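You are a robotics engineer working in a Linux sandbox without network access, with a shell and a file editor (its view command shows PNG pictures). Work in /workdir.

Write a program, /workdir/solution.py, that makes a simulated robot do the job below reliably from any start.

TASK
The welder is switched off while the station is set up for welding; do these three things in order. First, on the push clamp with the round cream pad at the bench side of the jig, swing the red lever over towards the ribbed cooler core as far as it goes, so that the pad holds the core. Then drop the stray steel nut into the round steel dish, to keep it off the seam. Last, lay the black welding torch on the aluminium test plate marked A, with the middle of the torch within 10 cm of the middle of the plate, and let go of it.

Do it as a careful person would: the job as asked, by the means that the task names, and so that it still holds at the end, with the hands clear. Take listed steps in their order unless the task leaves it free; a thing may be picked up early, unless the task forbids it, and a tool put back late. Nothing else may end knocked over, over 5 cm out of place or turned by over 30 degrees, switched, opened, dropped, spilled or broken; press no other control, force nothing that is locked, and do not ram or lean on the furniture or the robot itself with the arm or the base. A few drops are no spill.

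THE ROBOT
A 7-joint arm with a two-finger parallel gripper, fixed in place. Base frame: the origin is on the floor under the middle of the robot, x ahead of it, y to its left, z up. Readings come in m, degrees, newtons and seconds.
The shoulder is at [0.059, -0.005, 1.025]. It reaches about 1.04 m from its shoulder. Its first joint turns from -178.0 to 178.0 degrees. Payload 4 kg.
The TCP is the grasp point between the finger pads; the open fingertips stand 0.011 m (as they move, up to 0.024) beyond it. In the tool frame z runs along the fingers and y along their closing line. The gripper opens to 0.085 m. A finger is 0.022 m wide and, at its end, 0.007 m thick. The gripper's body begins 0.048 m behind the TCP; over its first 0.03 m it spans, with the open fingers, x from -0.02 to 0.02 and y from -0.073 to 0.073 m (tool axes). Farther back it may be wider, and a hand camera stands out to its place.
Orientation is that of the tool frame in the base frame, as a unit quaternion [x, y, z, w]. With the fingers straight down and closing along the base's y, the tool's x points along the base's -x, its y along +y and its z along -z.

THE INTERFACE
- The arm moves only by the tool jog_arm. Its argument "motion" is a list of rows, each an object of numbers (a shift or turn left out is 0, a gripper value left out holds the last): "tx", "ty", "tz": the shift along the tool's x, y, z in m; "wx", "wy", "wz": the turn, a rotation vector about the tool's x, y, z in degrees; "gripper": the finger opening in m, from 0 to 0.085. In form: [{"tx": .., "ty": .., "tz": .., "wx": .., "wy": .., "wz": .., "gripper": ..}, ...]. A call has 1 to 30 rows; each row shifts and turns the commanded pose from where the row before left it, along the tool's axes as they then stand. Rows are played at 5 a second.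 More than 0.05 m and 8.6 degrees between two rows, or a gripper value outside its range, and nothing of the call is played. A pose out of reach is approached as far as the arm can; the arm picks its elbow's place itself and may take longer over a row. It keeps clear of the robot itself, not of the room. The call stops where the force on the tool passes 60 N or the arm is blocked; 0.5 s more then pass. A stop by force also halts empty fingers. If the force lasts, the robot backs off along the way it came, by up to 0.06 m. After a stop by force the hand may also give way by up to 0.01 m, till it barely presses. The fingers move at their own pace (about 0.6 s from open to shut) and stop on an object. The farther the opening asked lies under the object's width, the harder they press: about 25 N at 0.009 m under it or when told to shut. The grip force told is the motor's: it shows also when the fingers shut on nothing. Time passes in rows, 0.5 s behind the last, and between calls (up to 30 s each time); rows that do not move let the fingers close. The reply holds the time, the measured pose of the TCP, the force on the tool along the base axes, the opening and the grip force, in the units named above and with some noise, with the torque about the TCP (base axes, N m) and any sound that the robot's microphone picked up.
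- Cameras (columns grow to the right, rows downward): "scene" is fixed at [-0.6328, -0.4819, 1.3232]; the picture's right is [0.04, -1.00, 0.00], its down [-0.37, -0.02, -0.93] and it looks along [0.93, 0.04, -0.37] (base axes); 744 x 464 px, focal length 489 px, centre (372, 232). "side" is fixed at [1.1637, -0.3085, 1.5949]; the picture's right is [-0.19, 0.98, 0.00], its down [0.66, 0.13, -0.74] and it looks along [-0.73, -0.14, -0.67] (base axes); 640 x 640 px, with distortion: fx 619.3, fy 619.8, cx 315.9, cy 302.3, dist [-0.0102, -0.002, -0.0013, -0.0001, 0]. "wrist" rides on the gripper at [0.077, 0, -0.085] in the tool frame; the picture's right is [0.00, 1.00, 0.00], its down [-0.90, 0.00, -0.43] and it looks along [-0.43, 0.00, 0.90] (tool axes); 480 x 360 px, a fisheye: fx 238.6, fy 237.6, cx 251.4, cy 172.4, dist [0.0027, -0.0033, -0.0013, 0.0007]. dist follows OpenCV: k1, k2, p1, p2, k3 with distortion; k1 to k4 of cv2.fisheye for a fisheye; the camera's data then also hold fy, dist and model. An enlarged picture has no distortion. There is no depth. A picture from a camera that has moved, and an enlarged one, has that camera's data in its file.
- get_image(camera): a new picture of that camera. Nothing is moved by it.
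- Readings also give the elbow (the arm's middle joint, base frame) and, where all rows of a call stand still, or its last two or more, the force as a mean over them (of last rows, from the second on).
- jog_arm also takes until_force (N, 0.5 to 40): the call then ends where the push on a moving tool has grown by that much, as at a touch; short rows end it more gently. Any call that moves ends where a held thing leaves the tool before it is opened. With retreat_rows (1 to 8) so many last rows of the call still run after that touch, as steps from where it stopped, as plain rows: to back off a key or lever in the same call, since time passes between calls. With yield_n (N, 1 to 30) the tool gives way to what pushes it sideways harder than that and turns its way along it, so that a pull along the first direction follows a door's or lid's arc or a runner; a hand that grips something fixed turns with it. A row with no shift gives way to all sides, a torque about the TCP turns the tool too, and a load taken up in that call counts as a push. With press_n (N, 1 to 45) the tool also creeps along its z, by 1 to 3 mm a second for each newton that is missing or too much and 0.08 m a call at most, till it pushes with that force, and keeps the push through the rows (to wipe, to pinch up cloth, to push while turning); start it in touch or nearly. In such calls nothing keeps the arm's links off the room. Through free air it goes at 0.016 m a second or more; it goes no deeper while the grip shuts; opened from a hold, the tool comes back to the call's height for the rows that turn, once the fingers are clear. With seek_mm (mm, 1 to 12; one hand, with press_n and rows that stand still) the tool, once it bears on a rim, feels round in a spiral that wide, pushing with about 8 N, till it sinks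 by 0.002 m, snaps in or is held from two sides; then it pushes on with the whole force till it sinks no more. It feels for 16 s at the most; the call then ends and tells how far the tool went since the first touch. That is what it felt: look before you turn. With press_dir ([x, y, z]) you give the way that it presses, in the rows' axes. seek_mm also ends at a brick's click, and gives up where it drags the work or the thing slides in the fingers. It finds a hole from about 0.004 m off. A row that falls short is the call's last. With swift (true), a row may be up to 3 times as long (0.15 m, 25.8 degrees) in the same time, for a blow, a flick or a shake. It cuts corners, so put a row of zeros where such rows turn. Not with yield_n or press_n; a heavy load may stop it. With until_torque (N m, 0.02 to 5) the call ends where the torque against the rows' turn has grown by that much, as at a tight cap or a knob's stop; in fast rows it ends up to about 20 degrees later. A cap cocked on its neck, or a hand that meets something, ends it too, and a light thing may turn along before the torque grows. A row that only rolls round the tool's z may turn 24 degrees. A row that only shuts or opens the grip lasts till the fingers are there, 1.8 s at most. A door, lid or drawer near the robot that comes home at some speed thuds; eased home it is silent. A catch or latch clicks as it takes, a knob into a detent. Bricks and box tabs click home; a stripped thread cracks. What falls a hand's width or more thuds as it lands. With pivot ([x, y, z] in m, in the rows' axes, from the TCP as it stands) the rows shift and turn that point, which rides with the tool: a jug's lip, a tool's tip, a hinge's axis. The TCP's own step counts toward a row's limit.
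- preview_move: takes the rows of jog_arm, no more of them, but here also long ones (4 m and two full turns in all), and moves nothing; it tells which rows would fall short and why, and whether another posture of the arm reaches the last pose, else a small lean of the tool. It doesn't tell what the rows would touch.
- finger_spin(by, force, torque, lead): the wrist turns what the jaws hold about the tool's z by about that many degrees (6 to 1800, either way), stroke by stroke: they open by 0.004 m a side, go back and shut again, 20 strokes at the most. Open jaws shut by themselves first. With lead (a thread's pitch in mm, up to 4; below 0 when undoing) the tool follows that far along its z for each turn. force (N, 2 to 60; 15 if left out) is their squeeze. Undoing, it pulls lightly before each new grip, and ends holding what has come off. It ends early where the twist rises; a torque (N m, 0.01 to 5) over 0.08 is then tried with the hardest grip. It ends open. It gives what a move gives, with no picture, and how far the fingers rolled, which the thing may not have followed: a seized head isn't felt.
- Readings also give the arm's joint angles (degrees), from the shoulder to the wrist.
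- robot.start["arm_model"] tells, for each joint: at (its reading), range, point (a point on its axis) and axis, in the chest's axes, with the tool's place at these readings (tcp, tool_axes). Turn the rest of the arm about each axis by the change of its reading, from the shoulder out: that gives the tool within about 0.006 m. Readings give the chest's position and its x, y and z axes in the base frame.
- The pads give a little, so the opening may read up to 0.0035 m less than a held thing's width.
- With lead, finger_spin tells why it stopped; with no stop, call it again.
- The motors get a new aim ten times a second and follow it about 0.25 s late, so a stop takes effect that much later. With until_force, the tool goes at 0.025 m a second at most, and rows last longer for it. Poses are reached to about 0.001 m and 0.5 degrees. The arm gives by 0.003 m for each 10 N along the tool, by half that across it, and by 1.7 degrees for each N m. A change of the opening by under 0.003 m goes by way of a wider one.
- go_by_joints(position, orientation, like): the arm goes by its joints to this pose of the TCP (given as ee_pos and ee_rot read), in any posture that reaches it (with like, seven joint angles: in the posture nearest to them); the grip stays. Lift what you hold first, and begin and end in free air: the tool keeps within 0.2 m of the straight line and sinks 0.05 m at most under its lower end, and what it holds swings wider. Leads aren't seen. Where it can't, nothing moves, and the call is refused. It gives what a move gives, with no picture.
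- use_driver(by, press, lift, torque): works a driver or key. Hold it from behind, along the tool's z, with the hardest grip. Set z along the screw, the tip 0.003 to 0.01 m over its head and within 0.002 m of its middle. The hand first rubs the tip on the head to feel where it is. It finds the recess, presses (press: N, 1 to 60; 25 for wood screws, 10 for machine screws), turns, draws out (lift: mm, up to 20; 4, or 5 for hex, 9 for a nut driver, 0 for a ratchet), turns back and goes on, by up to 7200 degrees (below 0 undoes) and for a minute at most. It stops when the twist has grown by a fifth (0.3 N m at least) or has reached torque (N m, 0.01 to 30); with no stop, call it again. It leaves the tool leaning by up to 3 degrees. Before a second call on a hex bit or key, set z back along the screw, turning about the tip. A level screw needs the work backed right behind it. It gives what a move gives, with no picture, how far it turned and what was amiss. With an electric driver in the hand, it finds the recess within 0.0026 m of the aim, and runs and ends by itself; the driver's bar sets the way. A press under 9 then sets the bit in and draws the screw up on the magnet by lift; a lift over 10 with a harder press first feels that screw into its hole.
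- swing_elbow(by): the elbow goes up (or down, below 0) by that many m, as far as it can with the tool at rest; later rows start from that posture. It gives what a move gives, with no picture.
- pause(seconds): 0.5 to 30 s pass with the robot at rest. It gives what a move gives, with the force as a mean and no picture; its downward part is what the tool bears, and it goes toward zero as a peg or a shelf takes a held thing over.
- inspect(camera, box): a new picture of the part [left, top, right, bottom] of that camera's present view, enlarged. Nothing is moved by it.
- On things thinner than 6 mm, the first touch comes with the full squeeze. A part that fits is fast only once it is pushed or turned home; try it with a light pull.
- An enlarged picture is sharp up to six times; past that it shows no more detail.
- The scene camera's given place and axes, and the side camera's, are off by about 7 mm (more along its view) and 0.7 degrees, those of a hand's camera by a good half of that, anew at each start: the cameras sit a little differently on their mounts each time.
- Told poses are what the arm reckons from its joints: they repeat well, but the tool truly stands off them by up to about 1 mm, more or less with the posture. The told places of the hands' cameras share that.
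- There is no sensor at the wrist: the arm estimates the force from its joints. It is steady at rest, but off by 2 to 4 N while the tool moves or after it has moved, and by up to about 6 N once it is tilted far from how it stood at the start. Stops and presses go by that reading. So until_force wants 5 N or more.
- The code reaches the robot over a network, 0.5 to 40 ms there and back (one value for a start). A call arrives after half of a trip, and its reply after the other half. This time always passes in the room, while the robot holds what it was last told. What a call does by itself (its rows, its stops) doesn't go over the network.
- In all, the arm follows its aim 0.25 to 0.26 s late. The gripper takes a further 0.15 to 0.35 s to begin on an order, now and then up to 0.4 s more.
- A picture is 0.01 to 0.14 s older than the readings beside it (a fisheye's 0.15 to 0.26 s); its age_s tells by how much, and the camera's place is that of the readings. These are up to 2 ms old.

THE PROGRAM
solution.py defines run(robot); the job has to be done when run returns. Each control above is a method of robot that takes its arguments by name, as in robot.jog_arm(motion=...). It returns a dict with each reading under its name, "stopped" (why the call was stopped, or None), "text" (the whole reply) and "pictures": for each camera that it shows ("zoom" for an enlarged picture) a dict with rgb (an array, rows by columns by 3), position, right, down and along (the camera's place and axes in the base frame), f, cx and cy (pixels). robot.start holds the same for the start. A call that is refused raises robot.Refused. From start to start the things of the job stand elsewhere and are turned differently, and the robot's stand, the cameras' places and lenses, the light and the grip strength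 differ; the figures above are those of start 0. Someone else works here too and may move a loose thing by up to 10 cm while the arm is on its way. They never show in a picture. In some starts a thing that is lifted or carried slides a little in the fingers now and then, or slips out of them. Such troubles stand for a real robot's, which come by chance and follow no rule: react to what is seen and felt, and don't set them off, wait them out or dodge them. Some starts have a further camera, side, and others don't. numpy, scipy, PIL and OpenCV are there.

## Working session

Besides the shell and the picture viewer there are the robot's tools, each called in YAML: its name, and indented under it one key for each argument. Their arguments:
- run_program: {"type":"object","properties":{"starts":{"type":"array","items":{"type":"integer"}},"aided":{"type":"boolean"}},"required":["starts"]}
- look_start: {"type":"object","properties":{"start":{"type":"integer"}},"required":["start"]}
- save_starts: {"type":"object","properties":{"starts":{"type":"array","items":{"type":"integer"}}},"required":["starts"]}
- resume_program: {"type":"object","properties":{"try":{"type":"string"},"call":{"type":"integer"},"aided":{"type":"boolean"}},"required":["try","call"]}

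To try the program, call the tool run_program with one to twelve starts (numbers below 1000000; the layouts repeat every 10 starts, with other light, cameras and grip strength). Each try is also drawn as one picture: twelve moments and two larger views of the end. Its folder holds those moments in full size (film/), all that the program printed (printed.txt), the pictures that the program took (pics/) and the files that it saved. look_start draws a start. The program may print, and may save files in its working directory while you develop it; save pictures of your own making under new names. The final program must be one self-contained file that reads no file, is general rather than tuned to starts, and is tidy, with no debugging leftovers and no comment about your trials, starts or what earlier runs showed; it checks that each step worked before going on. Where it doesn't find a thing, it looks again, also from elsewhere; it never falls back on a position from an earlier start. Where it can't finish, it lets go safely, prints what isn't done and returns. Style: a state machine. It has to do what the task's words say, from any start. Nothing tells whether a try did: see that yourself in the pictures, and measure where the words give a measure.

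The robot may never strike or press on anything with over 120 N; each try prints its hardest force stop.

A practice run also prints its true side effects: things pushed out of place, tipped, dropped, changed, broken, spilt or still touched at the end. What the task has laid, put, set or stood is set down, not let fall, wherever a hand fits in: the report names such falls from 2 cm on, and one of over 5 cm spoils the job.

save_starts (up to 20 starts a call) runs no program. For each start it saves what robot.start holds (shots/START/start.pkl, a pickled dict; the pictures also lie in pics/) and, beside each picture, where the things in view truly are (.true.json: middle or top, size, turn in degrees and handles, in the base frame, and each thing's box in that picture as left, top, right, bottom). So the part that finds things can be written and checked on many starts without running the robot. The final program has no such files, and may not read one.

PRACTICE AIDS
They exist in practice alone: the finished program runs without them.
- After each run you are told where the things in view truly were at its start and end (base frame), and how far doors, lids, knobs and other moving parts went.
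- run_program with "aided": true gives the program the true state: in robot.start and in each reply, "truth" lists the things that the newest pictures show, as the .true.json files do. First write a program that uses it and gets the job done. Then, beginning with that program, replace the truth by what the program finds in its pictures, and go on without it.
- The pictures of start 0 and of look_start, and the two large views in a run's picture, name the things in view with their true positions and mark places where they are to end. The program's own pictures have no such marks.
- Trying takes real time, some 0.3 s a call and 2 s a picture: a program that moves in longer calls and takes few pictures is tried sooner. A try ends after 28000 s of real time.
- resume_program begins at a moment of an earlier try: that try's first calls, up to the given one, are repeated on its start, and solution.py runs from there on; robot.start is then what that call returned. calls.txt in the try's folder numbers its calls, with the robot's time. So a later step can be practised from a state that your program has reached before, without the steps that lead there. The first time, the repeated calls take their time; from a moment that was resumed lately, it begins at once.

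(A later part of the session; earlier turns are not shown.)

View /workdir/v/a.png

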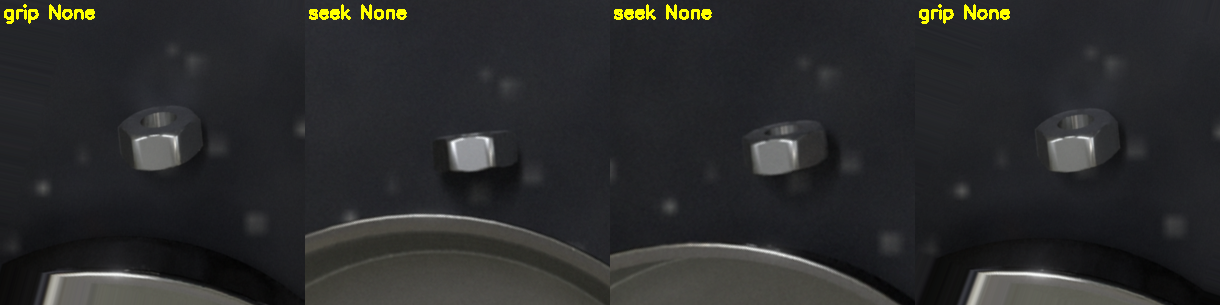

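```bash
cd /workdir && cat parts/arm.py parts/cam.py
```

```text
"""Set up the welding station: shut the push clamp, put the nut in the dish, lay the torch on plate A.

Lengths are in metres and angles in degrees. Places are in the robot's base frame.
"""
from collections import Counter, namedtuple
from itertools import product

import cv2
import numpy as np
from scipy.optimize import least_squares
from scipy.spatial.transform import Rotation

UP = np.array([0.0, 0.0, 1.0])

# The robot, along the tool's axes.
OPEN = 0.085
FINGER_HALF = 0.011
FINGER_SIDE_Y = (0.0445, 0.0497)    # the side of an open fingertip that faces the hand camera
FINGER_SIDE_Z = (-0.0255, 0.011)
FINGERTIP = 0.0235                  # beyond the TCP, with the fingers nearly shut
WRIST = 0.31                        # behind the TCP
REACH = 1.0
LOADED_REACH = 0.71                 # how far out the hand may be to lift the torch with ease

# The things. Heights are above the bench.
PLATE_HALF = np.array([0.075, 0.05])
PLATE_HIGH = 0.006
NUT_CORNER, NUT_HOLE, NUT_HIGH = 0.0099, 0.0044, 0.0075
DISH_RIM, DISH_HIGH = 0.0745, 0.042
DISH_FLOOR, DISH_FLOOR_HIGH = 0.061, 0.014
PIVOT_HIGH = 0.168
LEVER_LONG = 0.15                           # from the pivot to the middle of its round end
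LEVER_OPEN, LEVER_SHUT = -17.0, 55.0        # from upright towards the pad
PAD_AHEAD, PAD_RADIUS, PAD_THICK = 0.178, 0.0435, 0.009
TRIGGER_ASIDE, TRIGGER_HIGH = 0.023, 0.022  # the torch is measured from its axis at the trigger
TRIGGER_SIZE, NOZZLE_SIZE = (0.047, 0.011), (0.058, 0.022)
NOZZLE_AHEAD, COLLAR_AHEAD, TORCH_MIDDLE = 0.195, 0.072, 0.032


class Trouble(Exception):
    """The job cannot go on."""


# ---------------------------------------------------------------- geometry

def unit(v):
    v = np.asarray(v, float)
    return v / np.linalg.norm(v, axis=-1, keepdims=True)


def at_height(point, z):
    return np.array([point[0], point[1], z])


def level(v):
    return at_height(v, 0.0)


def apart(a, b):
    """The horizontal distance between two points."""
    return np.linalg.norm(level(a - b))


def bearing(v):
    return np.degrees(np.arctan2(v[1], v[0]))


def sin(degrees):
    return np.sin(np.radians(degrees))


def cos(degrees):
    return np.cos(np.radians(degrees))


def turn(axis, degrees):
    return Rotation.from_rotvec(unit(axis) * degrees, degrees=True).as_matrix()


def tilted(ahead, degrees):
    """The upright direction, tilted towards `ahead`."""
    return cos(degrees) * UP + sin(degrees) * ahead


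def hand_axes(ahead, lean):
    """Tool axes with the camera towards `ahead` and the fingers leaning that way from straight down."""
    x, z = tilted(ahead, 90 - lean), -tilted(ahead, -lean)
    return np.column_stack([x, np.cross(z, x), z])


# ---------------------------------------------------------------- the arm

class Arm:
    """Moves the arm and keeps its latest readings. A move returns why it was stopped, or None."""

    def __init__(self, robot):
        self.robot, self.last = robot, robot.start
        model = robot.start["arm_model"]
        chest, origin = np.array(robot.start["chest axes"]).T, np.array(robot.start["chest position"])
        self.zero = np.array(model["at"])
        self.points = origin + np.array(model["point"]) @ chest.T
        self.axes = np.array(model["axis"]) @ chest.T
        self.tcp = origin + chest @ model["tcp"]
        self.tool = chest @ np.array(model["tool_axes"]).T
        self.shoulder = at_height(self.points[0], self.points[1][2])
        self.low, self.high = (np.array(model["range"]) + [4, -4]).T
        self.low[[1, 3, 5]] = -5, 22, 15    # never bent back, stretched out or straight at the wrist
        self.loaded_reach = LOADED_REACH

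    @property
    def pos(self):
        return np.array(self.last["ee_pos"])

    @property
    def rot(self):
        return Rotation.from_quat(self.last["ee_rot"]).as_matrix()

    @property
    def fingertips(self):
        return self.pos + FINGERTIP * self.rot[:, 2]

    @property
    def width(self):
        return self.last["grip_width"]

    def outward(self, point):
        return unit(level(point - self.shoulder))

    def forward(self, joints):
        rot, shift = np.eye(3), np.zeros(3)
        for point, axis, angle in zip(self.points, self.axes, joints - self.zero):
            step = cv2.Rodrigues(axis * np.radians(angle))[0]
            shift = shift + rot @ (point - step @ point)
            rot = rot @ step
        return rot @ self.tcp + shift, rot @ self.tool

    def posture(self, pos, rot):
        """Elbow-up joint angles that reach the pose with room to spare, or None."""
        def miss(joints):
            p, r = self.forward(joints)
            return np.r_[1000 * (p - pos), 300 * cv2.Rodrigues(r @ rot.T)[0].ravel(), 10 * joints[2]]

        seed = [bearing(pos - WRIST * rot[:, 2] - self.shoulder), 35, 0, 60, 0, 60, 0]
        fit = least_squares(miss, np.clip(seed, self.low + 1, self.high - 1), bounds=(self.low, self.high), max_nfev=60)
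        return fit.x if np.linalg.norm(fit.fun) < 1.0 else None

    def reaches(self, rot, *places):
        return all(self.posture(pos, rot) is not None for pos in places)

    def strain(self, pos, rot):
        """How far this pose lies beyond those in which the shoulder lifts the torch with ease."""
        out = (2 * apart(pos - WRIST * rot[:, 2], self.shoulder) + apart(pos, self.shoulder)) / 3
        return max(out - self.loaded_reach, 0.0)

    def travel(self, pos, rot):
        """Go through free air into the elbow-up posture. Returns whether the arm got there."""
        joints = self.posture(pos, rot)
        if joints is None:
            return False
        try:
            self.last = self.robot.go_by_joints(position=pos.tolist(), like=joints.tolist(),
                                                orientation=Rotation.from_matrix(rot).as_quat().tolist())
        except self.robot.Refused:
            return False
        return np.linalg.norm(self.pos - pos) < 0.02

    def follow(self, poses, step=0.03, **options):
        """Go straight from pose to pose, by at most `step` a row."""
        rows, here, facing = [], self.pos, self.rot
        for pos, rot in poses:
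            spin = Rotation.from_matrix(facing.T @ rot).as_rotvec(degrees=True)
            count = int(max(np.linalg.norm(pos - here) / step, np.linalg.norm(spin) / 6.0)) + 1
            for _ in range(count):
                row = np.r_[facing.T @ (pos - here), spin] / count
                rows.append(dict(zip(("tx", "ty", "tz", "wx", "wy", "wz"), row.tolist())))
                facing = facing @ Rotation.from_rotvec(spin / count, degrees=True).as_matrix()
            here = pos
        for first in range(0, len(rows), 30):
            self.last = self.robot.jog_arm(motion=rows[first:first + 30], **options)
            if self.last["stopped"]:
                break
        return self.last["stopped"]

    def move(self, pos, rot=None, **options):
        return self.follow([(pos, self.rot if rot is None else rot)], **options)

    def withdraw(self, shift):
        """Move the hand away, also where parting from a thing ends the first call."""
        goal = self.pos + shift
        for _ in range(3):
            if not self.move(goal, step=0.02):
                break

    def grip(self, width):
        self.last = self.robot.jog_arm(motion=[{"gripper": width}, {}, {}])

    def rest(self):
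        self.last = self.robot.pause(seconds=0.5)


# ---------------------------------------------------------------- pictures

class View:
    """One picture and the geometry of the camera that took it."""

    def __init__(self, picture, correction=(0.0, 0.0, 0.0)):
        self.rgb = np.asarray(picture["rgb"])
        self.axes = np.array([picture["right"], picture["down"], picture["along"]], float)
        self.origin = np.array(picture["position"], float) + np.asarray(correction) @ self.axes
        self.focal = np.array([picture["f"], picture.get("fy", picture["f"])])
        self.centre = np.array([picture["cx"], picture["cy"]])
        self.fisheye = picture.get("model") == "fisheye"
        self.dist = np.array(picture.get("dist", np.zeros(5)), float)
        self.size = np.array(self.rgb.shape[1::-1])

    def pixels(self, points):
        """Where points of the room show in the picture."""
        x, y, z = np.moveaxis((points - self.origin) @ self.axes.T, -1, 0)
        if self.fisheye:
            off = np.maximum(np.hypot(x, y), 1e-9)
            angle = np.minimum(np.arctan2(off, z), 1.6)
            scale = angle * np.polyval([*self.dist[::-1], 1], angle ** 2) / off
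            u, v = x * scale, y * scale
        else:
            x, y = x / np.maximum(z, 1e-6), y / np.maximum(z, 1e-6)
            k1, k2, p1, p2, k3 = self.dist
            r2 = np.minimum(x * x + y * y, 1.5)
            scale = np.polyval([k3, k2, k1, 1], r2)
            u = x * scale + 2 * p1 * x * y + p2 * (r2 + 2 * x * x)
            v = y * scale + 2 * p2 * x * y + p1 * (r2 + 2 * y * y)
        return np.stack([u, v], -1) * self.focal + self.centre

    def rays(self, pixels):
        """The lines of sight of an array of pixels, as unit vectors."""
        flat = ((pixels - self.centre) / self.focal).reshape(-1, 1, 2)
        lens = cv2.fisheye if self.fisheye else cv2
        flat = lens.undistortPoints(flat, np.eye(3), self.dist).reshape(-1, 2)
        return unit(np.c_[flat, np.ones(len(flat))] @ self.axes)

    def shows(self, points):
        pixels = self.pixels(points)
        return np.all((pixels >= 0) & (pixels <= self.size - 1), axis=-1)

    def scale(self, point):
        """The length that one pixel covers at this point."""
        return np.linalg.norm(point - self.origin) / self.focal[0]

    def on_edges(self, points, tangents):
        """For each row of points along a curve, how well that curve lies on edges (1 at best)."""
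        edges, pixels = edge_field(self.rgb, 1.0), self.pixels(points)
        ways = (self.pixels(points + 0.001 * tangents) - pixels) @ [1, 1j]
        met = cv2.remap(np.dstack([edges.real, edges.imag]).astype(np.float32),
                        pixels.clip(-9, 9999).astype(np.float32), None, cv2.INTER_LINEAR) @ [1, 1j]
        return np.mean(-np.abs(met) * np.cos(2 * (np.angle(met) - np.angle(ways))), axis=1)


def edge_field(rgb, blur):
    """The direction in which brightness rises, as complex numbers: near 1 on a clear edge, else near 0."""
    grey = cv2.GaussianBlur(np.log(rgb.mean(axis=2, dtype=np.float32) + 12), (0, 0), blur)
    slope = (cv2.Sobel(grey, -1, 1, 0) + 1j * cv2.Sobel(grey, -1, 0, 1)) * blur / 8
    return slope / (np.abs(slope) + 0.025)


def circle(radius):
    """An outline: its points and their inward normals, both as complex numbers."""
    around = np.exp(2j * np.pi * np.arange(90) / 90)
    return radius * around, -around


def polygon(corners):
    """The outline through corners that are given anticlockwise."""
    corners = np.asarray(corners, complex)
    sides = np.roll(corners, -1) - corners
    points = corners[:, None] + sides[:, None] * np.linspace(0.08, 0.92, 24)
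    return points.ravel(), np.repeat(1j * sides / np.abs(sides), 24)


def rectangle(xs, ys):
    (left, right), (low, high) = sorted(xs), sorted(ys)
    return polygon([complex(left, low), complex(right, low), complex(right, high), complex(left, high)])


class Sheet:
    """A level square of the room, drawn from a picture as if seen from above."""

    def __init__(self, view, middle, half, pitch):
        self.middle, self.pitch, self.half = middle, pitch, int(half / pitch)
        rows, cols = np.mgrid[:2 * self.half + 1, :2 * self.half + 1]
        self.points = self.point(cols, rows)
        source = cv2.GaussianBlur(view.rgb, (0, 0), max(0.3, 0.4 * pitch / view.scale(middle)))
        self.rgb = cv2.remap(source, view.pixels(self.points).clip(-9, 9999).astype(np.float32), None,
                             cv2.INTER_LINEAR, borderMode=cv2.BORDER_REPLICATE)
        self.seen = view.shows(self.points)
        self.edges = edge_field(self.rgb, 1.2) * self.seen

    def point(self, col, row):
        return self.middle + self.pitch * (np.stack([col, row], -1) - self.half) @ np.eye(2, 3)

    def match(self, outline, degrees=0.0, brighter=False):
        """For each place, how well the turned outline lies on edges there (1 at best).

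        With `brighter`, only edges count that are brighter on the outline's inside.
        """
        points, normals = (part * np.exp(1j * np.radians(degrees)) for part in outline)
        edges = self.edges
        if not brighter:
            edges, normals = edges ** 2 / (np.abs(edges) + 1e-6), normals ** 2
        cells = np.round(points / self.pitch)
        size = int(np.abs(cells).max()) + 1
        kernel = np.zeros((2 * size + 1, 2 * size + 1), complex)
        np.add.at(kernel, (cells.imag.astype(int) + size, cells.real.astype(int) + size), normals / len(normals))
        return sum(cv2.filter2D(part(edges).astype(np.float32), -1, part(kernel).astype(np.float32),
                                borderType=cv2.BORDER_CONSTANT) for part in (np.real, np.imag))

    def best(self, scores, angles=(0.0,)):
        """The best fit; scores(angle) gives a map of scores."""
        peaks = [(cv2.minMaxLoc(scores(angle)), angle) for angle in angles]
        (_, score, _, cell), angle = max(peaks, key=lambda peak: peak[0][1])
        return Thing(self.point(*cell), turn(UP, angle)[:, 0], score)


def channels(rgb):
    return np.moveaxis(cv2.GaussianBlur(rgb, (0, 0), 0.7).astype(np.float32), 2, 0)


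def red_mask(rgb):
    r, g, b = channels(rgb)
    other = np.maximum(g, b)
    return (r > 1.6 * other) & (r > other + 18) & (g - b < 0.25 * (r - b))


def copper_mask(rgb):
    r, g, b = channels(rgb)
    return (r > 1.4 * b) & (r > b + 20) & (g - b > 0.18 * (r - b)) & (g - b < 0.7 * (r - b))


Bar = namedtuple("Bar", "middle along length width")


def rims(mask):
    return cv2.findContours(mask, cv2.RETR_EXTERNAL, cv2.CHAIN_APPROX_NONE)[0]


def trimmed(rim, shape):
    """The rim of a patch without what is less than half as thick as the patch."""
    patch = cv2.drawContours(np.zeros(shape, np.uint8), [rim], 0, 1, cv2.FILLED)
    size = 2 * int(cv2.distanceTransform(patch, cv2.DIST_L2, 5).max() / 2) + 1
    disc = cv2.getStructuringElement(cv2.MORPH_ELLIPSE, (size, size))
    return max(rims(cv2.morphologyEx(patch, cv2.MORPH_OPEN, disc)), key=cv2.contourArea, default=rim)


def bars(mask, least_area):
    """The solid patches of a mask, each measured as a bar, in pixels."""
    mask = cv2.morphologyEx(mask.astype(np.uint8), cv2.MORPH_CLOSE, np.ones((3, 3), np.uint8))
    for rim in (trimmed(rim, mask.shape) for rim in rims(mask) if cv2.contourArea(rim) >= least_area):
        moments = cv2.moments(cv2.convexHull(rim))
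        if cv2.contourArea(rim) < max(least_area, 0.6 * moments["m00"]):
            continue
        angle = 0.5 * np.arctan2(2 * moments["mu11"], moments["mu20"] - moments["mu02"])
        along = np.array([np.cos(angle), np.sin(angle)])
        middle = np.array([moments["m10"], moments["m01"]]) / moments["m00"]
        extent = (rim[:, 0] - middle) @ along
        length = np.ptp(extent) + 1
        yield Bar(middle + along * (extent.max() + extent.min()) / 2, along, length, moments["m00"] / length + 1)


def camera_correction(view, pos, rot):
    """How far the hand camera sits off its told place (camera axes), from the open fingertips; or None."""
    sides = [rectangle(side * np.array(FINGER_SIDE_Y), FINGER_SIDE_Z) for side in (-1, 1)]
    flat, inward = (np.concatenate(part) for part in zip(*sides))
    points = pos + np.c_[np.full(len(flat), FINGER_HALF), flat.real, flat.imag] @ rot.T
    tangents = np.c_[np.zeros(len(flat)), inward.imag, -inward.real] @ rot.T
    shift = np.zeros(3)
    for step, count in ((0.0007, 14), (0.00015, 6)):
        tries = shift + step * np.mgrid[(slice(-count, count + 1),) * 3].reshape(3, -1).T * [1, 1, 2.5]
        scores = view.on_edges(points - (tries @ view.axes)[:, None], tangents)
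        shift = tries[scores.argmax()]
    return shift if scores.max() > 0.55 else None
```

```bash
cd /workdir && cat parts/find.py
```

```text
# ---------------------------------------------------------------- finding the things
# Each finder searches one view within `half` of `middle`, a point at the height that the thing
# stands on, and returns what it finds there, the likeliest first.

Thing = namedtuple("Thing", "pos heading score")
Torch = namedtuple("Torch", "pos heading side")    # heading: to the nozzle; side: to the trigger


def on_plate(plate, points, margin=0.0):
    offsets = (points - plate.pos) @ np.array([plate.heading, np.cross(UP, plate.heading)]).T
    return np.all(np.abs(offsets) < PLATE_HALF + margin, axis=-1)


def fit_plate(view, middle, half, pitch, angles):
    sheet = Sheet(view, middle + PLATE_HIGH * UP, half, pitch)
    outline = rectangle(*np.outer(PLATE_HALF, [-1, 1]))
    return sheet.best(lambda angle: sheet.match(outline, angle, brighter=True), angles)


def find_plate(view, middle, half):
    plate = fit_plate(view, middle, half, max(half / 270, 0.002), range(0, 180, 4))
    return [plate] if plate.score > 0.66 else []


def find_plate_at_any_height(view, middle, half):
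    """The plate's known size tells roughly how high the bench is."""
    plate = max((fit_plate(view, middle + rise * UP, half, max(half / 270, 0.002), range(0, 180, 10))
                 for rise in np.linspace(-0.2, 0.2, 11)), key=lambda fit: fit.score)
    return [plate] if plate.score > 0.86 else []


def gauge_plate(view, plate):
    """The plate's place and height to a few millimetres, from its size in a close view."""
    angle, sight = bearing(plate.heading), plate.pos - view.origin
    return max((fit_plate(view, plate.pos + sight * rise / sight[2] - PLATE_HIGH * UP, 0.11, 0.0006,
                          angle + np.arange(-6, 7, 1.5))
                for rise in np.arange(-0.05, 0.05, 0.0025)), key=lambda fit: fit.score)


def is_marked(view, plate):
    """Whether the plate bears the blue letter."""
    sheet = Sheet(view, plate.pos, 0.1, 0.001)
    r, _, b = channels(sheet.rgb)
    blueness = ((b + 10) / (r + 10))[on_plate(plate, sheet.points, -0.004)]
    return np.count_nonzero(blueness > 1.25 * np.median(blueness)) > 40


def find_dish(view, middle, half):
    """The rim's circle with the floor's circle under it."""
    rim, floor = (Sheet(view, middle + high * UP, half, max(half / 260, 0.0012)) for high in (DISH_HIGH, DISH_FLOOR_HIGH))
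    dish = rim.best(lambda _: 0.6 * rim.match(circle(DISH_RIM)) + 0.4 * floor.match(circle(DISH_FLOOR)))
    return [dish] if dish.score > 0.4 else []


def find_nut(view, middle, half):
    """A hexagon round a hole; the heading points to a corner."""
    sheet = Sheet(view, middle + NUT_HIGH * UP, half, 0.00025)
    hole, hexagon = sheet.match(circle(NUT_HOLE)), polygon(NUT_CORNER * np.exp(1j * np.pi / 3 * np.arange(6)))
    nut = sheet.best(lambda angle: (hole + sheet.match(hexagon, angle)) / 2, range(0, 60, 6))
    return [nut] if nut.score > 0.39 else []


def patches(view, middle, half, mask, length, width):
    """The place and direction of each patch of a colour and size at the trigger's height."""
    sheet, found = Sheet(view, middle + TRIGGER_HIGH * UP, half, max(half / 500, 0.0008)), []
    for bar in bars(mask(sheet.rgb) & sheet.seen, 12):
        pos, size = sheet.point(*bar.middle), sheet.pitch * np.array([bar.length, bar.width])
        smear = 0.008 + 0.022 * apart(pos, view.origin) / (view.origin[2] - pos[2])
        if np.all((size > [0.65 * length, 0.5 * width]) & (size < [length + smear, width + smear])):
            found.append((pos, level(bar.along)))
    return found


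def find_torch(view, middle, half):
    """A red trigger in line with a copper nozzle, which is bent to the trigger's side."""
    nozzles, found = patches(view, middle, half, copper_mask, *NOZZLE_SIZE), []
    for trigger, along in patches(view, middle, half, red_mask, *TRIGGER_SIZE):
        for nozzle, bent in nozzles:
            line = unit(nozzle - trigger)
            if abs(apart(nozzle, trigger) - NOZZLE_AHEAD) < 0.025 and abs(along @ line) > cos(20):
                hand = np.sign(np.cross(line, bent)[2] * (line @ bent))
                heading = turn(UP, -2.4 * hand) @ line
                side = hand * np.cross(UP, heading)
                found.append(Torch(trigger - TRIGGER_ASIDE * side, heading, side))
    return found


def torch_shift(view, torch, foot):
    """How far the torch lies from where it is expected, by its trigger alone; None if that isn't there."""
    expected = foot + TRIGGER_ASIDE * torch.side
    for trigger, along in patches(view, expected, 0.05, red_mask, *TRIGGER_SIZE):
        if apart(trigger, expected) < 0.012 and abs(along @ torch.heading) > cos(8):
            return level(trigger - expected)
    return None


def trigger_clear(view, torch, foot):
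    """Whether the trigger is out of the way of fingers that shut over this point."""
    sheet = Sheet(view, foot + TRIGGER_HIGH * UP, 0.04, 0.0005)
    in_the_way = np.abs((sheet.points - foot) @ torch.heading) < FINGER_HALF + 0.002
    return np.count_nonzero(red_mask(sheet.rgb) & sheet.seen & in_the_way) < 30


def find_levers(view, middle, half):
    """The round ends of red handles that stand up like the open lever, the nearest first."""
    height, found = middle[2] + PIVOT_HIGH + LEVER_LONG * cos(LEVER_OPEN), []
    for bar in bars(red_mask(view.rgb), 30):
        ends = bar.middle + np.outer([-0.5, 0.5], bar.along) * (bar.length - 1.15 * bar.width)
        low, high = sorted(view.rays(ends), key=lambda ray: ray[2])
        if high[2] > -0.03 or bar.length < 1.8 * bar.width:
            continue
        end = view.origin + high * (height - view.origin[2]) / high[2]
        hanging = unit(view.pixels(end - 0.05 * UP) - view.pixels(end))
        if (0.014 < bar.width * view.scale(end) < 0.03 and 0.033 < bar.length * view.scale(end) < 0.14
                and abs(hanging @ bar.along) > cos(45) and apart(end, middle) < half):
            found.append(Thing(end, None, -apart(end, middle)))
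    return sorted(found, key=lambda lever: -lever.score)


def find_clamp(view, middle, half):
    """An open lever with the round pad ahead of it: its pivot, and the way that it pushes."""
    around, _ = circle(1.0)
    ways = [turn(UP, angle)[:, 0] for angle in np.arange(0, 360, 0.5)]
    found = []
    for lever in find_levers(view, middle, half):
        tries = [(lever.pos - LEVER_LONG * tilted(way, LEVER_OPEN), way, ahead)
                 for way in ways for ahead in PAD_AHEAD + np.linspace(-0.012, 0.012, 17)]
        pivots, pushes, aheads = map(np.array, zip(*tries))
        radial = around.real[:, None] * np.cross(UP, pushes)[:, None] + around.imag[:, None] * UP
        rim = (pivots + aheads[:, None] * pushes)[:, None] + PAD_RADIUS * radial
        rim_shows = np.sum(radial * (view.origin - rim), axis=-1, keepdims=True) > 0
        scores = view.on_edges(rim + PAD_THICK * rim_shows * pushes[:, None], np.cross(radial, pushes[:, None]))
        best = scores.argmax()
        found.append(Thing(pivots[best], pushes[best], scores[best]))
    return [clamp for clamp in found if clamp.score > 0.48]


def lever_shift(view, clamp):
    """How far the lever stands beside where it is expected, in a view from close behind; or None."""
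    across = np.cross(UP, clamp.heading)
    distance = np.linalg.norm(clamp.pos + 0.13 * tilted(clamp.heading, LEVER_OPEN) - view.origin)
    for bar in sorted(bars(red_mask(view.rgb), 200), key=lambda bar: -bar.width):
        aside = (view.origin + distance * view.rays(bar.middle)[0] - clamp.pos) @ across
        if abs(aside) < 0.02:
            return aside * across
    return None


def lever_angle(view, clamp):
    """How far the clamp's lever is swung over, in a view from its side; None if it doesn't show."""
    across = np.cross(UP, clamp.heading)
    for bar in bars(red_mask(view.rgb), 200):
        rays = view.rays(bar.middle + np.outer([-0.4, 0.4], bar.along) * bar.length)
        ends = view.origin + rays * ((clamp.pos - view.origin) @ across / (rays @ across))[:, None]
        if 0.08 < np.linalg.norm(ends.mean(axis=0) - clamp.pos) < 0.14:
            along = ends[1] - ends[0]
            return np.degrees(np.arctan(along @ clamp.heading / along[2]))
    return None
```

```bash
cd /workdir && cat parts/job.py; cat parts/debug.py; cat build.sh ed.py lg.sh
```

```text
# ---------------------------------------------------------------- looking

# Slants of the line of sight from the vertical, away from the robot.
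FROM_ABOVE = (0, 6, -6, 12, -12, 18, -18, 24, -24, 30, -30, 36, 42)
FROM_ELSEWHERE = (22, -22, 32, -32, 42)
FROM_BEHIND = (45, 40, 50, 55, 36)


class Eyes:
    """Takes pictures, and brings the hand camera to where it sees a thing well."""

    def __init__(self, robot, arm):
        self.robot, self.arm = robot, arm
        self.fixed = [name for name in robot.start["pictures"] if name != "wrist"]
        self.lens = View(robot.start["pictures"]["wrist"])
        self.start_pos, self.start_rot = arm.pos, arm.rot
        self.mount = (self.lens.origin - arm.pos) @ arm.rot
        self.correction = None

    def hand_picture(self, box=None):
        if box is None:
            return self.robot.get_image(camera="wrist")["pictures"]["wrist"]
        return self.robot.inspect(camera="wrist", box=box)["pictures"]["zoom"]

    def box(self, point, half):
        """The square of the hand camera's picture that covers `half` to each side of a point."""
        as_at_start = self.start_pos + self.start_rot @ (self.arm.rot.T @ (point - self.arm.pos))
        size = min(2 * half / self.lens.scale(as_at_start), self.lens.size.min())
        corner = np.clip(self.lens.pixels(as_at_start) - size / 2, 0, self.lens.size - size)
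        return [int(v) for v in np.r_[corner, corner + size]]

    def hand_view(self, point=None, half=None):
        """The hand camera's view, enlarged round a point if one is given."""
        self.arm.rest()
        if self.correction is None and self.arm.width > OPEN - 0.002:
            fingers = View(self.hand_picture(self.box(self.arm.pos, 0.063)))
            self.correction = camera_correction(fingers, self.arm.pos, self.arm.rot)
        picture = self.hand_picture(None if point is None else self.box(point, half))
        return View(picture) if self.correction is None else View(picture, self.correction)

    def face(self, point, distance=0.42, slants=FROM_ABOVE, ahead=None):
        """Put the hand camera `distance` from a point, at the first slant that the arm gets to."""
        ahead = self.arm.outward(point) if ahead is None else ahead
        for slant in slants:
            rot = hand_axes(ahead, slant + 9)
            if self.arm.travel(point + distance * tilted(ahead, -slant) - rot @ self.mount, rot):
                return True
        return False

    def overviews(self, bench):
        """Wide views, each with the middle and half of its field: from here, then from all round."""
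        foot = at_height(self.arm.shoulder, bench)
        for name in self.fixed:
            yield View(self.robot.get_image(camera=name)["pictures"][name]), foot, REACH + 0.1
        yield self.hand_view(), at_height(self.arm.pos, bench), 0.6
        here = self.arm.outward(self.arm.pos)
        ways = [turn(UP, angle)[:, 0] for angle in range(-120, 121, 40)]
        for way in sorted(ways, key=lambda way: -way @ here):
            if self.face(foot + 0.6 * way, 0.55):
                yield self.hand_view(), foot + 0.6 * way, 0.5


# ---------------------------------------------------------------- the job

class Job:
    """The state machine. Each state does one thing, checks it and returns the state that comes next."""

    VISITS = 12
    NUT_OPENING = 0.04
    NUT_CARRY = 0.065
    TORCH_GRIP_HIGH = 0.029
    TORCH_LIFT = 0.028

    def __init__(self, robot):
        self.robot, self.arm = robot, Arm(robot)
        self.eyes = Eyes(robot, self.arm)
        self.bench = self.arm.shoulder[2] - 0.25    # the middle of the search for it
        self.clamp = self.plate = self.nut = self.dish = self.torch = None
        self.holding = False
        self.blocked_ways = []    # headings of the hand with which a finger came down on something
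        self.to_do = ["shut the push clamp", "drop the nut into the dish", "lay the torch on plate A"]

    def run(self):
        state, visits = self.survey, Counter()
        try:
            while state:
                visits[state] += 1
                if visits[state] > self.VISITS:
                    raise Trouble(f"'{state.__name__}' was tried {self.VISITS} times")
                state = state()
            print("Done: the clamp is shut, the nut is in the dish and the torch lies on plate A.")
        except (Trouble, self.robot.Refused) as trouble:
            self.let_go()
            print(f"Stopped, as {trouble}. Not done: {'; '.join(self.to_do)}.")

    def let_go(self):
        arm = self.arm
        if self.holding:
            arm.move(arm.pos + (self.bench - arm.fingertips[2]) * UP, step=0.003, until_force=8)
            self.release(min(arm.width + 0.025, OPEN))
        if arm.fingertips[2] < self.bench + 0.15:
            arm.withdraw(0.12 * UP)

    def release(self, opening):
        self.arm.grip(opening)
        self.holding = False

    def holds(self, least, most):
        self.holding = least < self.arm.width < most
        return self.holding

    def support(self, point):
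        """The point of the dish's floor, the plate or the bench that lies under this one."""
        if self.dish and apart(point, self.dish.pos) < DISH_FLOOR:
            return at_height(point, self.bench + DISH_FLOOR_HIGH)
        return at_height(point, self.bench + PLATE_HIGH * on_plate(self.plate, point))

    def clues(self, finder, last=None):
        """Places to look at: where the thing was last seen, then wherever wide views seem to show it."""
        if last:
            yield last.pos
        for view, middle, half in self.eyes.overviews(self.bench):
            yield from (thing.pos for thing in finder(view, middle, half)[:3]
                        if apart(thing.pos, self.arm.shoulder) < REACH)

    def locate(self, name, finder, half, last=None):
        """Find a thing on the bench in a close look from above."""
        for clue in self.clues(finder, last):
            spot = at_height(clue, self.bench)
            for slants in (FROM_ABOVE, FROM_ELSEWHERE):
                if self.eyes.face(spot, slants=slants):
                    for thing in finder(self.eyes.hand_view(spot, half), spot, half + 0.05):
                        return thing
        raise Trouble(f"the {name} was not found")

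    # The plate gives the bench's height.

    def survey(self):
        self.arm.grip(OPEN)
        for clue in self.clues(find_plate_at_any_height):
            if self.eyes.face(clue):
                for rough in find_plate_at_any_height(self.eyes.hand_view(clue, 0.2), clue, 0.25):
                    view = self.eyes.hand_view(rough.pos, 0.11)
                    plate = gauge_plate(view, rough)
                    if plate.score > 0.8 and is_marked(view, plate):
                        self.plate, self.bench = plate, plate.pos[2] - PLATE_HIGH
                        return self.seek_clamp
        raise Trouble("plate A was not found")

    # Step 1: the clamp.

    def seek_clamp(self):
        for clue in self.clues(find_levers):
            for swing in (0, -25, 25):
                if self.eyes.face(clue, 0.3, FROM_BEHIND, turn(UP, swing) @ self.arm.outward(clue)):
                    levers = find_levers(self.eyes.hand_view(), at_height(clue, self.bench), 0.25)
                    if not levers:
                        break
                    clue = levers[0].pos
                    for self.clamp in find_clamp(self.eyes.hand_view(clue, 0.13), at_height(clue, self.bench), 0.05):
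                        return self.push_lever
        raise Trouble("the push clamp with the round pad was not found")

    def push_lever(self):
        """The nearly shut fingertips form a notch that leads the lever along its arc to its stop."""
        arm, pivot, way = self.arm, self.clamp.pos, self.clamp.heading

        def on_arc(angle, rot):
            return pivot + 0.125 * tilted(way, angle) - 0.01 * tilted(way, angle + 90) - FINGERTIP * rot[:, 2]

        for lean in (45, 40, 50, 35, 55, 30):
            rot = hand_axes(way, lean)
            behind = on_arc(LEVER_OPEN, rot) - 0.05 * way
            if arm.reaches(rot, on_arc(LEVER_SHUT + 10, rot)) and arm.travel(behind, rot):
                break
        else:
            raise Trouble("the lever is out of reach")
        shift = lever_shift(self.eyes.hand_view(), self.clamp)
        if shift is None:
            return self.seek_clamp
        pivot += shift
        arm.grip(0.005)
        swing = [(on_arc(angle, rot), rot) for angle in np.linspace(LEVER_OPEN, LEVER_SHUT - 14, 8)]
        finish = [(on_arc(angle, rot), rot) for angle in np.linspace(LEVER_SHUT - 7, LEVER_SHUT + 14, 4)]
        if not arm.follow(swing, step=0.01, until_force=25):
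            arm.follow(finish, step=0.0025, until_force=30)
        arm.grip(OPEN)    # so that the fingers cannot draw the lever back
        arm.withdraw(-0.1 * rot[:, 2])
        return self.check_lever

    def check_lever(self):
        pivot, way = self.clamp.pos, self.clamp.heading
        middle = pivot + 0.1 * tilted(way, LEVER_SHUT - 20)
        near_side = 1 if np.cross(way, self.arm.outward(pivot))[2] > 0 else -1
        for swing in (55, 35, -35):
            if self.eyes.face(middle, 0.36, FROM_BEHIND, turn(UP, near_side * swing) @ way):
                angle = lever_angle(self.eyes.hand_view(middle, 0.12), self.clamp)
                if angle is None:
                    continue
                if angle < LEVER_SHUT - 7:
                    return self.seek_clamp if angle < LEVER_OPEN + 5 else self.push_lever
                self.to_do.pop(0)
                return self.seek_dish
        raise Trouble("the lever could not be seen after the push")

    # Step 2: the nut.

    def seek_dish(self):
        self.dish = self.locate("dish", find_dish, 0.19, self.dish)
        return self.seek_nut

    def search_nut(self, spot, rings):
        """Look for the nut in enlarged pictures, in rings round a spot and from two slants."""
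        steps = sorted(np.ndindex(2 * rings + 1, 2 * rings + 1), key=lambda step: np.hypot(*np.subtract(step, rings)))
        for slants in (FROM_ABOVE, FROM_ELSEWHERE):
            if self.eyes.face(self.support(spot), 0.38, slants):
                for step in steps:
                    tile = self.support(spot + 0.09 * level(np.subtract(step, rings)))
                    for nut in find_nut(self.eyes.hand_view(tile, 0.06), tile, 0.065):
                        return nut
        return None

    def seek_nut(self):
        self.plate = self.locate("plate", find_plate, 0.2, self.plate)
        last = (self.nut or self.plate).pos
        self.nut = self.search_nut(last, 1) or self.search_nut(self.dish.pos, 0) or self.search_nut(last, 3)
        if not self.nut:
            raise Trouble("the nut was not found")
        return self.check_nut if apart(self.nut.pos, self.dish.pos) < DISH_FLOOR else self.grip_nut

    def nut_grips(self, foot):
        """Poses with the fingertips on the nut's support, to either side of two flats; the best first."""
        def drawback(ahead):
            fingers = [foot + side * 0.025 * np.cross(UP, ahead) for side in (-1, 1)]
            return (sum(abs(ahead @ way) > cos(30) for way in self.blocked_ways),
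                    max(DISH_RIM + 0.02 - min(apart(finger, self.dish.pos) for finger in fingers), 0),
                    any(self.support(finger)[2] > foot[2] for finger in fingers),
                    -ahead @ self.arm.outward(foot))

        for ahead in sorted((turn(UP, angle) @ self.nut.heading for angle in range(0, 360, 60)), key=drawback):
            for lean in (0, 10, 20, 30, 40, -10, -20):
                rot = hand_axes(ahead, lean)
                yield foot + FINGER_HALF * (abs(sin(lean)) * UP + sin(lean) * ahead) - FINGERTIP * rot[:, 2], rot

    def grip_nut(self):
        arm, foot = self.arm, self.support(self.nut.pos)
        for pos, rot in self.nut_grips(foot):
            if arm.reaches(rot, pos - 0.01 * UP) and arm.travel(pos + 0.07 * UP, rot):
                break
        else:
            raise Trouble("the nut is out of reach")
        seen = find_nut(self.eyes.hand_view(foot, 0.035), foot, 0.035)
        if not seen:
            return self.seek_nut
        self.nut = seen[0]
        if apart(self.nut.pos, foot) > 0.01:
            return self.grip_nut
        pos = pos + level(self.nut.pos - foot)
        arm.grip(self.NUT_OPENING)
        if not arm.move(pos + 0.016 * UP, rot, step=0.005, until_force=12):
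            arm.move(pos - 0.015 * UP, rot, step=0.002, until_force=6)
        touched = arm.pos[2] - pos[2] + 0.0013
        if abs(touched) < 0.014:
            arm.move(arm.pos + 0.0025 * UP)
            arm.grip(0.0)
        if self.holds(0.006, 0.023):
            self.bench += touched
            return self.carry_nut
        if touched > 0.004:
            self.blocked_ways.append(-np.cross(UP, rot[:, 1]))
        self.release(self.NUT_OPENING)
        return self.lose_nut

    def lose_nut(self):
        self.nut = self.nut._replace(pos=self.arm.fingertips)
        self.arm.withdraw((self.bench + 0.14 - self.arm.fingertips[2]) * UP)
        self.release(OPEN)
        return self.seek_nut

    def carry_nut(self):
        """Carry the nut low, so that it cannot fall far, and see that the dish is still there."""
        arm, over = self.arm, at_height(self.dish.pos, self.bench + self.NUT_CARRY)
        for lean in (15, 25, 5, -5, -15, 35):
            rot = hand_axes(arm.outward(over), lean)
            pos = over - 0.025 * arm.outward(over) - FINGERTIP * rot[:, 2]
            if arm.reaches(rot, pos, pos - 0.05 * UP):
                break
        else:
            raise Trouble("the dish is out of reach")
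        stopped = arm.follow([(at_height(arm.pos, pos[2]), arm.rot), (pos, rot)], step=0.02)
        if stopped:
            arm.grip(0.0)
        if not self.holds(0.006, 0.023):
            return self.lose_nut
        if stopped:
            return self.carry_nut
        seen = find_dish(self.eyes.hand_view(), at_height(over, self.bench), 0.22)
        if not seen:
            self.dish = self.dish._replace(pos=next(self.clues(find_dish), self.dish.pos))
            return self.carry_nut
        self.dish = seen[0]
        return self.drop_nut if apart(self.dish.pos, over) < 0.02 else self.carry_nut

    def drop_nut(self):
        arm = self.arm
        start = arm.pos
        arm.move(arm.pos + self.support(self.dish.pos) + 0.012 * UP - arm.fingertips, step=0.005, until_force=10)
        if arm.fingertips[2] > self.bench + DISH_HIGH - 0.003 and self.holds(0.006, 0.023):
            arm.withdraw(start - arm.pos)
            return self.carry_nut
        self.release(self.NUT_OPENING)
        arm.withdraw(0.11 * UP)
        arm.grip(OPEN)
        return self.check_nut

    def check_nut(self):
        self.dish = self.locate("dish", find_dish, 0.19, self.dish)
        self.nut = self.search_nut(self.dish.pos, 0) or self.nut._replace(pos=self.dish.pos, score=0)
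        if not self.nut.score or apart(self.nut.pos, self.dish.pos) > DISH_FLOOR:
            return self.seek_nut
        self.to_do.pop(0)
        return self.seek_torch

    # Step 3: the torch.

    def seek_torch(self):
        self.plate = self.locate("plate", find_plate, 0.2, self.plate)
        self.torch = self.locate("torch", find_torch, 0.3, self.torch)
        return self.grip_torch

    def torch_grips(self, torch, collar=False):
        """Poses within reach that hold the torch clear of its trigger, the most upright first."""
        foot = self.support(torch.pos)
        for lean in range(0, 46, 5):
            for ahead in (torch.heading, -torch.heading):
                along = COLLAR_AHEAD if collar else -0.045 - 0.00022 * lean
                pos, rot = foot + along * torch.heading + self.TORCH_GRIP_HIGH * UP, hand_axes(ahead, lean)
                if ahead @ self.arm.outward(foot) > -0.35 and self.arm.reaches(rot, pos, pos - 0.12 * rot[:, 2]):
                    yield pos, rot

    def laying_pose(self, torch, pos, rot):
        """Where the hand at this grip can best go, so that the torch's weight is on the plate; or None."""
        arm, foot, options = self.arm, self.support(torch.pos), []
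        for angle, nearer in product(range(-36, 37, 12), (0.0, 0.018, 0.036)):
            swing = turn(UP, angle)
            goal = self.support(self.plate.pos - nearer * arm.outward(self.plate.pos))
            neck = [goal + ahead * swing @ torch.heading + 0.03 * swing @ torch.side for ahead in (0.1, 0.16, 0.22)]
            pose = goal + swing @ (pos - foot), swing @ rot
            if on_plate(self.plate, goal, -0.02) and all(apart(p, self.dish.pos) > DISH_RIM + 0.03 for p in neck):
                options.append((arm.strain(*pose) + 0.1 * nearer + 0.0003 * abs(angle), pose))
        for _, (pos, rot) in sorted(options, key=lambda option: option[0]):
            if arm.reaches(rot, pos, pos + self.TORCH_LIFT * UP):
                return pos, rot
        return None

    def lifting_grip(self, torch):
        """The grip on the handle that strains the arm least, here and at the plate; or None."""
        plans = [(grip, self.laying_pose(torch, *grip)) for grip in self.torch_grips(torch)]
        return min((plan for plan in plans if plan[1]), default=[None],
                   key=lambda plan: sum(self.arm.strain(*pose) for pose in plan))[0]

    def inward(self, torch):
        """The way along the torch's own line that brings it nearer to the robot."""
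        return -torch.heading * np.sign(torch.heading @ self.arm.outward(torch.pos))

    def take_torch(self, pos, rot, least, most):
        """Come to this grip, see that the torch is still there, and shut the fingers on it."""
        arm = self.arm
        if not arm.travel(pos - 0.12 * rot[:, 2], rot):
            return False
        foot = self.support(self.torch.pos)
        shift = torch_shift(self.eyes.hand_view(foot + TRIGGER_HIGH * UP, 0.08), self.torch, foot)
        if shift is None:
            return False
        self.torch = self.torch._replace(pos=self.torch.pos + shift)
        arm.move(pos + shift - 0.075 * rot[:, 2], rot)
        if not arm.move(pos + shift, rot, step=0.005, until_force=12):
            if trigger_clear(self.eyes.hand_view(), self.torch, self.support(arm.pos)):
                arm.grip(0.0)
        if not self.holds(least, most):
            self.leave_torch()
        return self.holding

    def leave_torch(self):
        self.release(0.08)
        self.arm.withdraw(-0.13 * self.arm.rot[:, 2])
        self.arm.grip(OPEN)

    def grip_torch(self):
        grip = self.lifting_grip(self.torch)
        if not grip:
            return self.draw_torch
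        return self.lay_torch if self.take_torch(*grip, 0.034, 0.05) else self.seek_torch

    def draw_torch(self):
        """The handle is out of reach: slide the torch closer along its own line, by its collar."""
        arm, torch, inward = self.arm, self.torch, self.inward(self.torch)
        grip = next(self.torch_grips(torch, collar=True), None)
        way = next((way for way in np.arange(0.03, 0.3, 0.03)
                    if self.lifting_grip(torch._replace(pos=torch.pos + way * inward))), None)
        if grip is None or way is None:
            raise Trouble("the torch or the plate is too far away to lift the one onto the other")
        if self.take_torch(*grip, 0.02, 0.038):
            arm.move(arm.pos + (way + 0.05) * inward + 0.002 * UP, step=0.01)
            self.torch = torch._replace(pos=torch.pos + level(arm.pos - grip[0]))
            self.leave_torch()
        return self.seek_torch

    def lay_torch(self):
        """Carry the torch just clear of the plate's edge and lower it till the plate takes its weight."""
        arm, grip = self.arm, self.arm.pos
        pos, rot = self.laying_pose(self.torch, grip, arm.rot) or (grip, arm.rot)
        height = max(grip[2], pos[2] - PLATE_HIGH) + self.TORCH_LIFT
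        easier = grip + 1.6 * arm.strain(grip, arm.rot) * self.inward(self.torch)
        arm.move(at_height(easier, height), step=0.004)
        if arm.pos[2] < height - 0.007:
            arm.loaded_reach -= 0.015
        elif self.holds(0.02, 0.05):
            arm.move(at_height(pos, height), rot, step=0.01)
        if self.holds(0.02, 0.05):
            arm.move(at_height(arm.pos, self.bench + self.TORCH_GRIP_HIGH - 0.006), step=0.002, until_force=10)
        self.torch = self.torch._replace(pos=self.torch.pos + level(arm.pos - grip))
        self.leave_torch()
        return self.check_torch

    def check_torch(self):
        self.plate = self.locate("plate", find_plate, 0.2, self.plate)
        self.torch = self.locate("torch", find_torch, 0.3, self.torch)
        middle = self.torch.pos + TORCH_MIDDLE * self.torch.heading + TRIGGER_ASIDE * self.torch.side
        if not on_plate(self.plate, self.torch.pos, -0.012) or apart(middle, self.plate.pos) > 0.088:
            return self.grip_torch
        self.to_do.pop(0)
        return None


def run(robot):
    Job(robot).run()


# ================= development only
import time as _time, functools as _ft, traceback as _tb
_LOG=open('log.txt','w'); _TR={}
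def _log(*a):
    _LOG.write(' '.join(str(x) for x in a)+'\n'); _LOG.flush()
def _f(x):
    if isinstance(x,(Thing,Torch)): return '('+' '.join(_f(v) for v in x)+')'
    if isinstance(x,(list,tuple)): return '['+' '.join(_f(v) for v in x)+']'
    if isinstance(x,np.ndarray): return str(np.round(x,4).tolist()).replace(' ','')
    if isinstance(x,(float,np.floating)): return f'{x:.3f}'
    return str(x)
class _Robot:
    def __init__(s,r): s.r=r; s.start=r.start; s.Refused=r.Refused; s.n=0
    def __getattr__(s,name):
        def call(**k):
            t=_time.time()
            try: o=getattr(s.r,name)(**k)
            except s.r.Refused as e:
                _log('      REFUSED',name,str(e)[:200]); raise
            s.n+=1
            for th in o.get('truth',[]) or []: _TR[th['name']]=th
            if 'ee_pos' in o and name!='pause':
                extra=[l for l in o['text'].split('\n') if 'heard' in l or 'out of reach' in l]
                _log(f'      #{s.n}',name[:5],'t',o['clock'],'p',o['ee_pos'],'F',o['contact_force'],'w',o['grip_width'],'q',[round(v) for v in o['joint angles']],(o['stopped'] or '')[:75],*extra,f'rt{_time.time()-t:.1f}')
            elif name!='pause': _log(f'      #{s.n}',name,k,f'rt{_time.time()-t:.1f}')
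            return o
        return call
def _wrapf(name):
    g=globals()[name]
    @_ft.wraps(g)
    def w(*a,**k):
        t=_time.time(); o=g(*a,**k); _log('    ',name,'->',_f(o),f'ct{_time.time()-t:.1f}'); return o
    globals()[name]=w
for _n in 'find_plate find_plate_at_any_height gauge_plate is_marked find_dish find_nut find_torch torch_shift trigger_clear find_levers find_clamp lever_shift lever_angle camera_correction'.split(): _wrapf(_n)
_SEQ=[]; _NOFIXED=False
def _wraps(name):
    g=getattr(Job,name)
    @_ft.wraps(g)
    def w(self):
        _log('STATE',name,'t',self.arm.last.get('clock'),'bench',_f(self.bench)); _SEQ.append(name)
        o=g(self)
        if _TR: _log('   truth',*[f"{n.split()[-1]} {t.get('now',t['centre'])} {t.get('yaw','')}" for n,t in _TR.items() if n in ('nut','front push clamp lever','steel parts dish','welding torch','aluminium test plate')])
        return o
    setattr(Job,name,w)
for _n in [n for n in vars(Job) if n=='survey' or n.split('_')[0] in ('seek','push','check','grip','lose','carry','drop','draw','lay')]: _wraps(_n)
def run(robot):
    try:
        job=Job(_Robot(robot))
        if _NOFIXED: job.eyes.fixed=[]
        job.run()
    except Exception: _log(_tb.format_exc()); print(_tb.format_exc()[-600:])
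    print(' '.join(_SEQ))
#!/bin/sh
cd /workdir
cat parts/arm.py parts/cam.py parts/find.py parts/job.py > solution.py
[ "$1" = debug ] && cat parts/debug.py >> solution.py
python -c "import ast;ast.parse(open('solution.py').read())" && wc -l solution.py
def sub(f,a,b):
    f='parts/'+f+'.py'
    s=open(f).read(); assert s.count(a)==1,(f,a,s.count(a)); open(f,'w').write(s.replace(a,b))
#!/bin/sh
# lg.sh run from_state to_state
awk -v a="STATE $2" -v b="STATE $3" 'index($0,a)==1{p=1} index($0,b)==1&&p&&a!=b{exit} p' runs/$1/log.txt | grep -v "inspect\|get_image" | sed -E 's/ rt[0-9.]+//; s/ ct[0-9.]+//; s/^ +//; s/, /,/g; s/stopped in row/STOP/; s/the force on the tool changed by as much as was asked.*/force/' | cut -c1-${4:-190}
```

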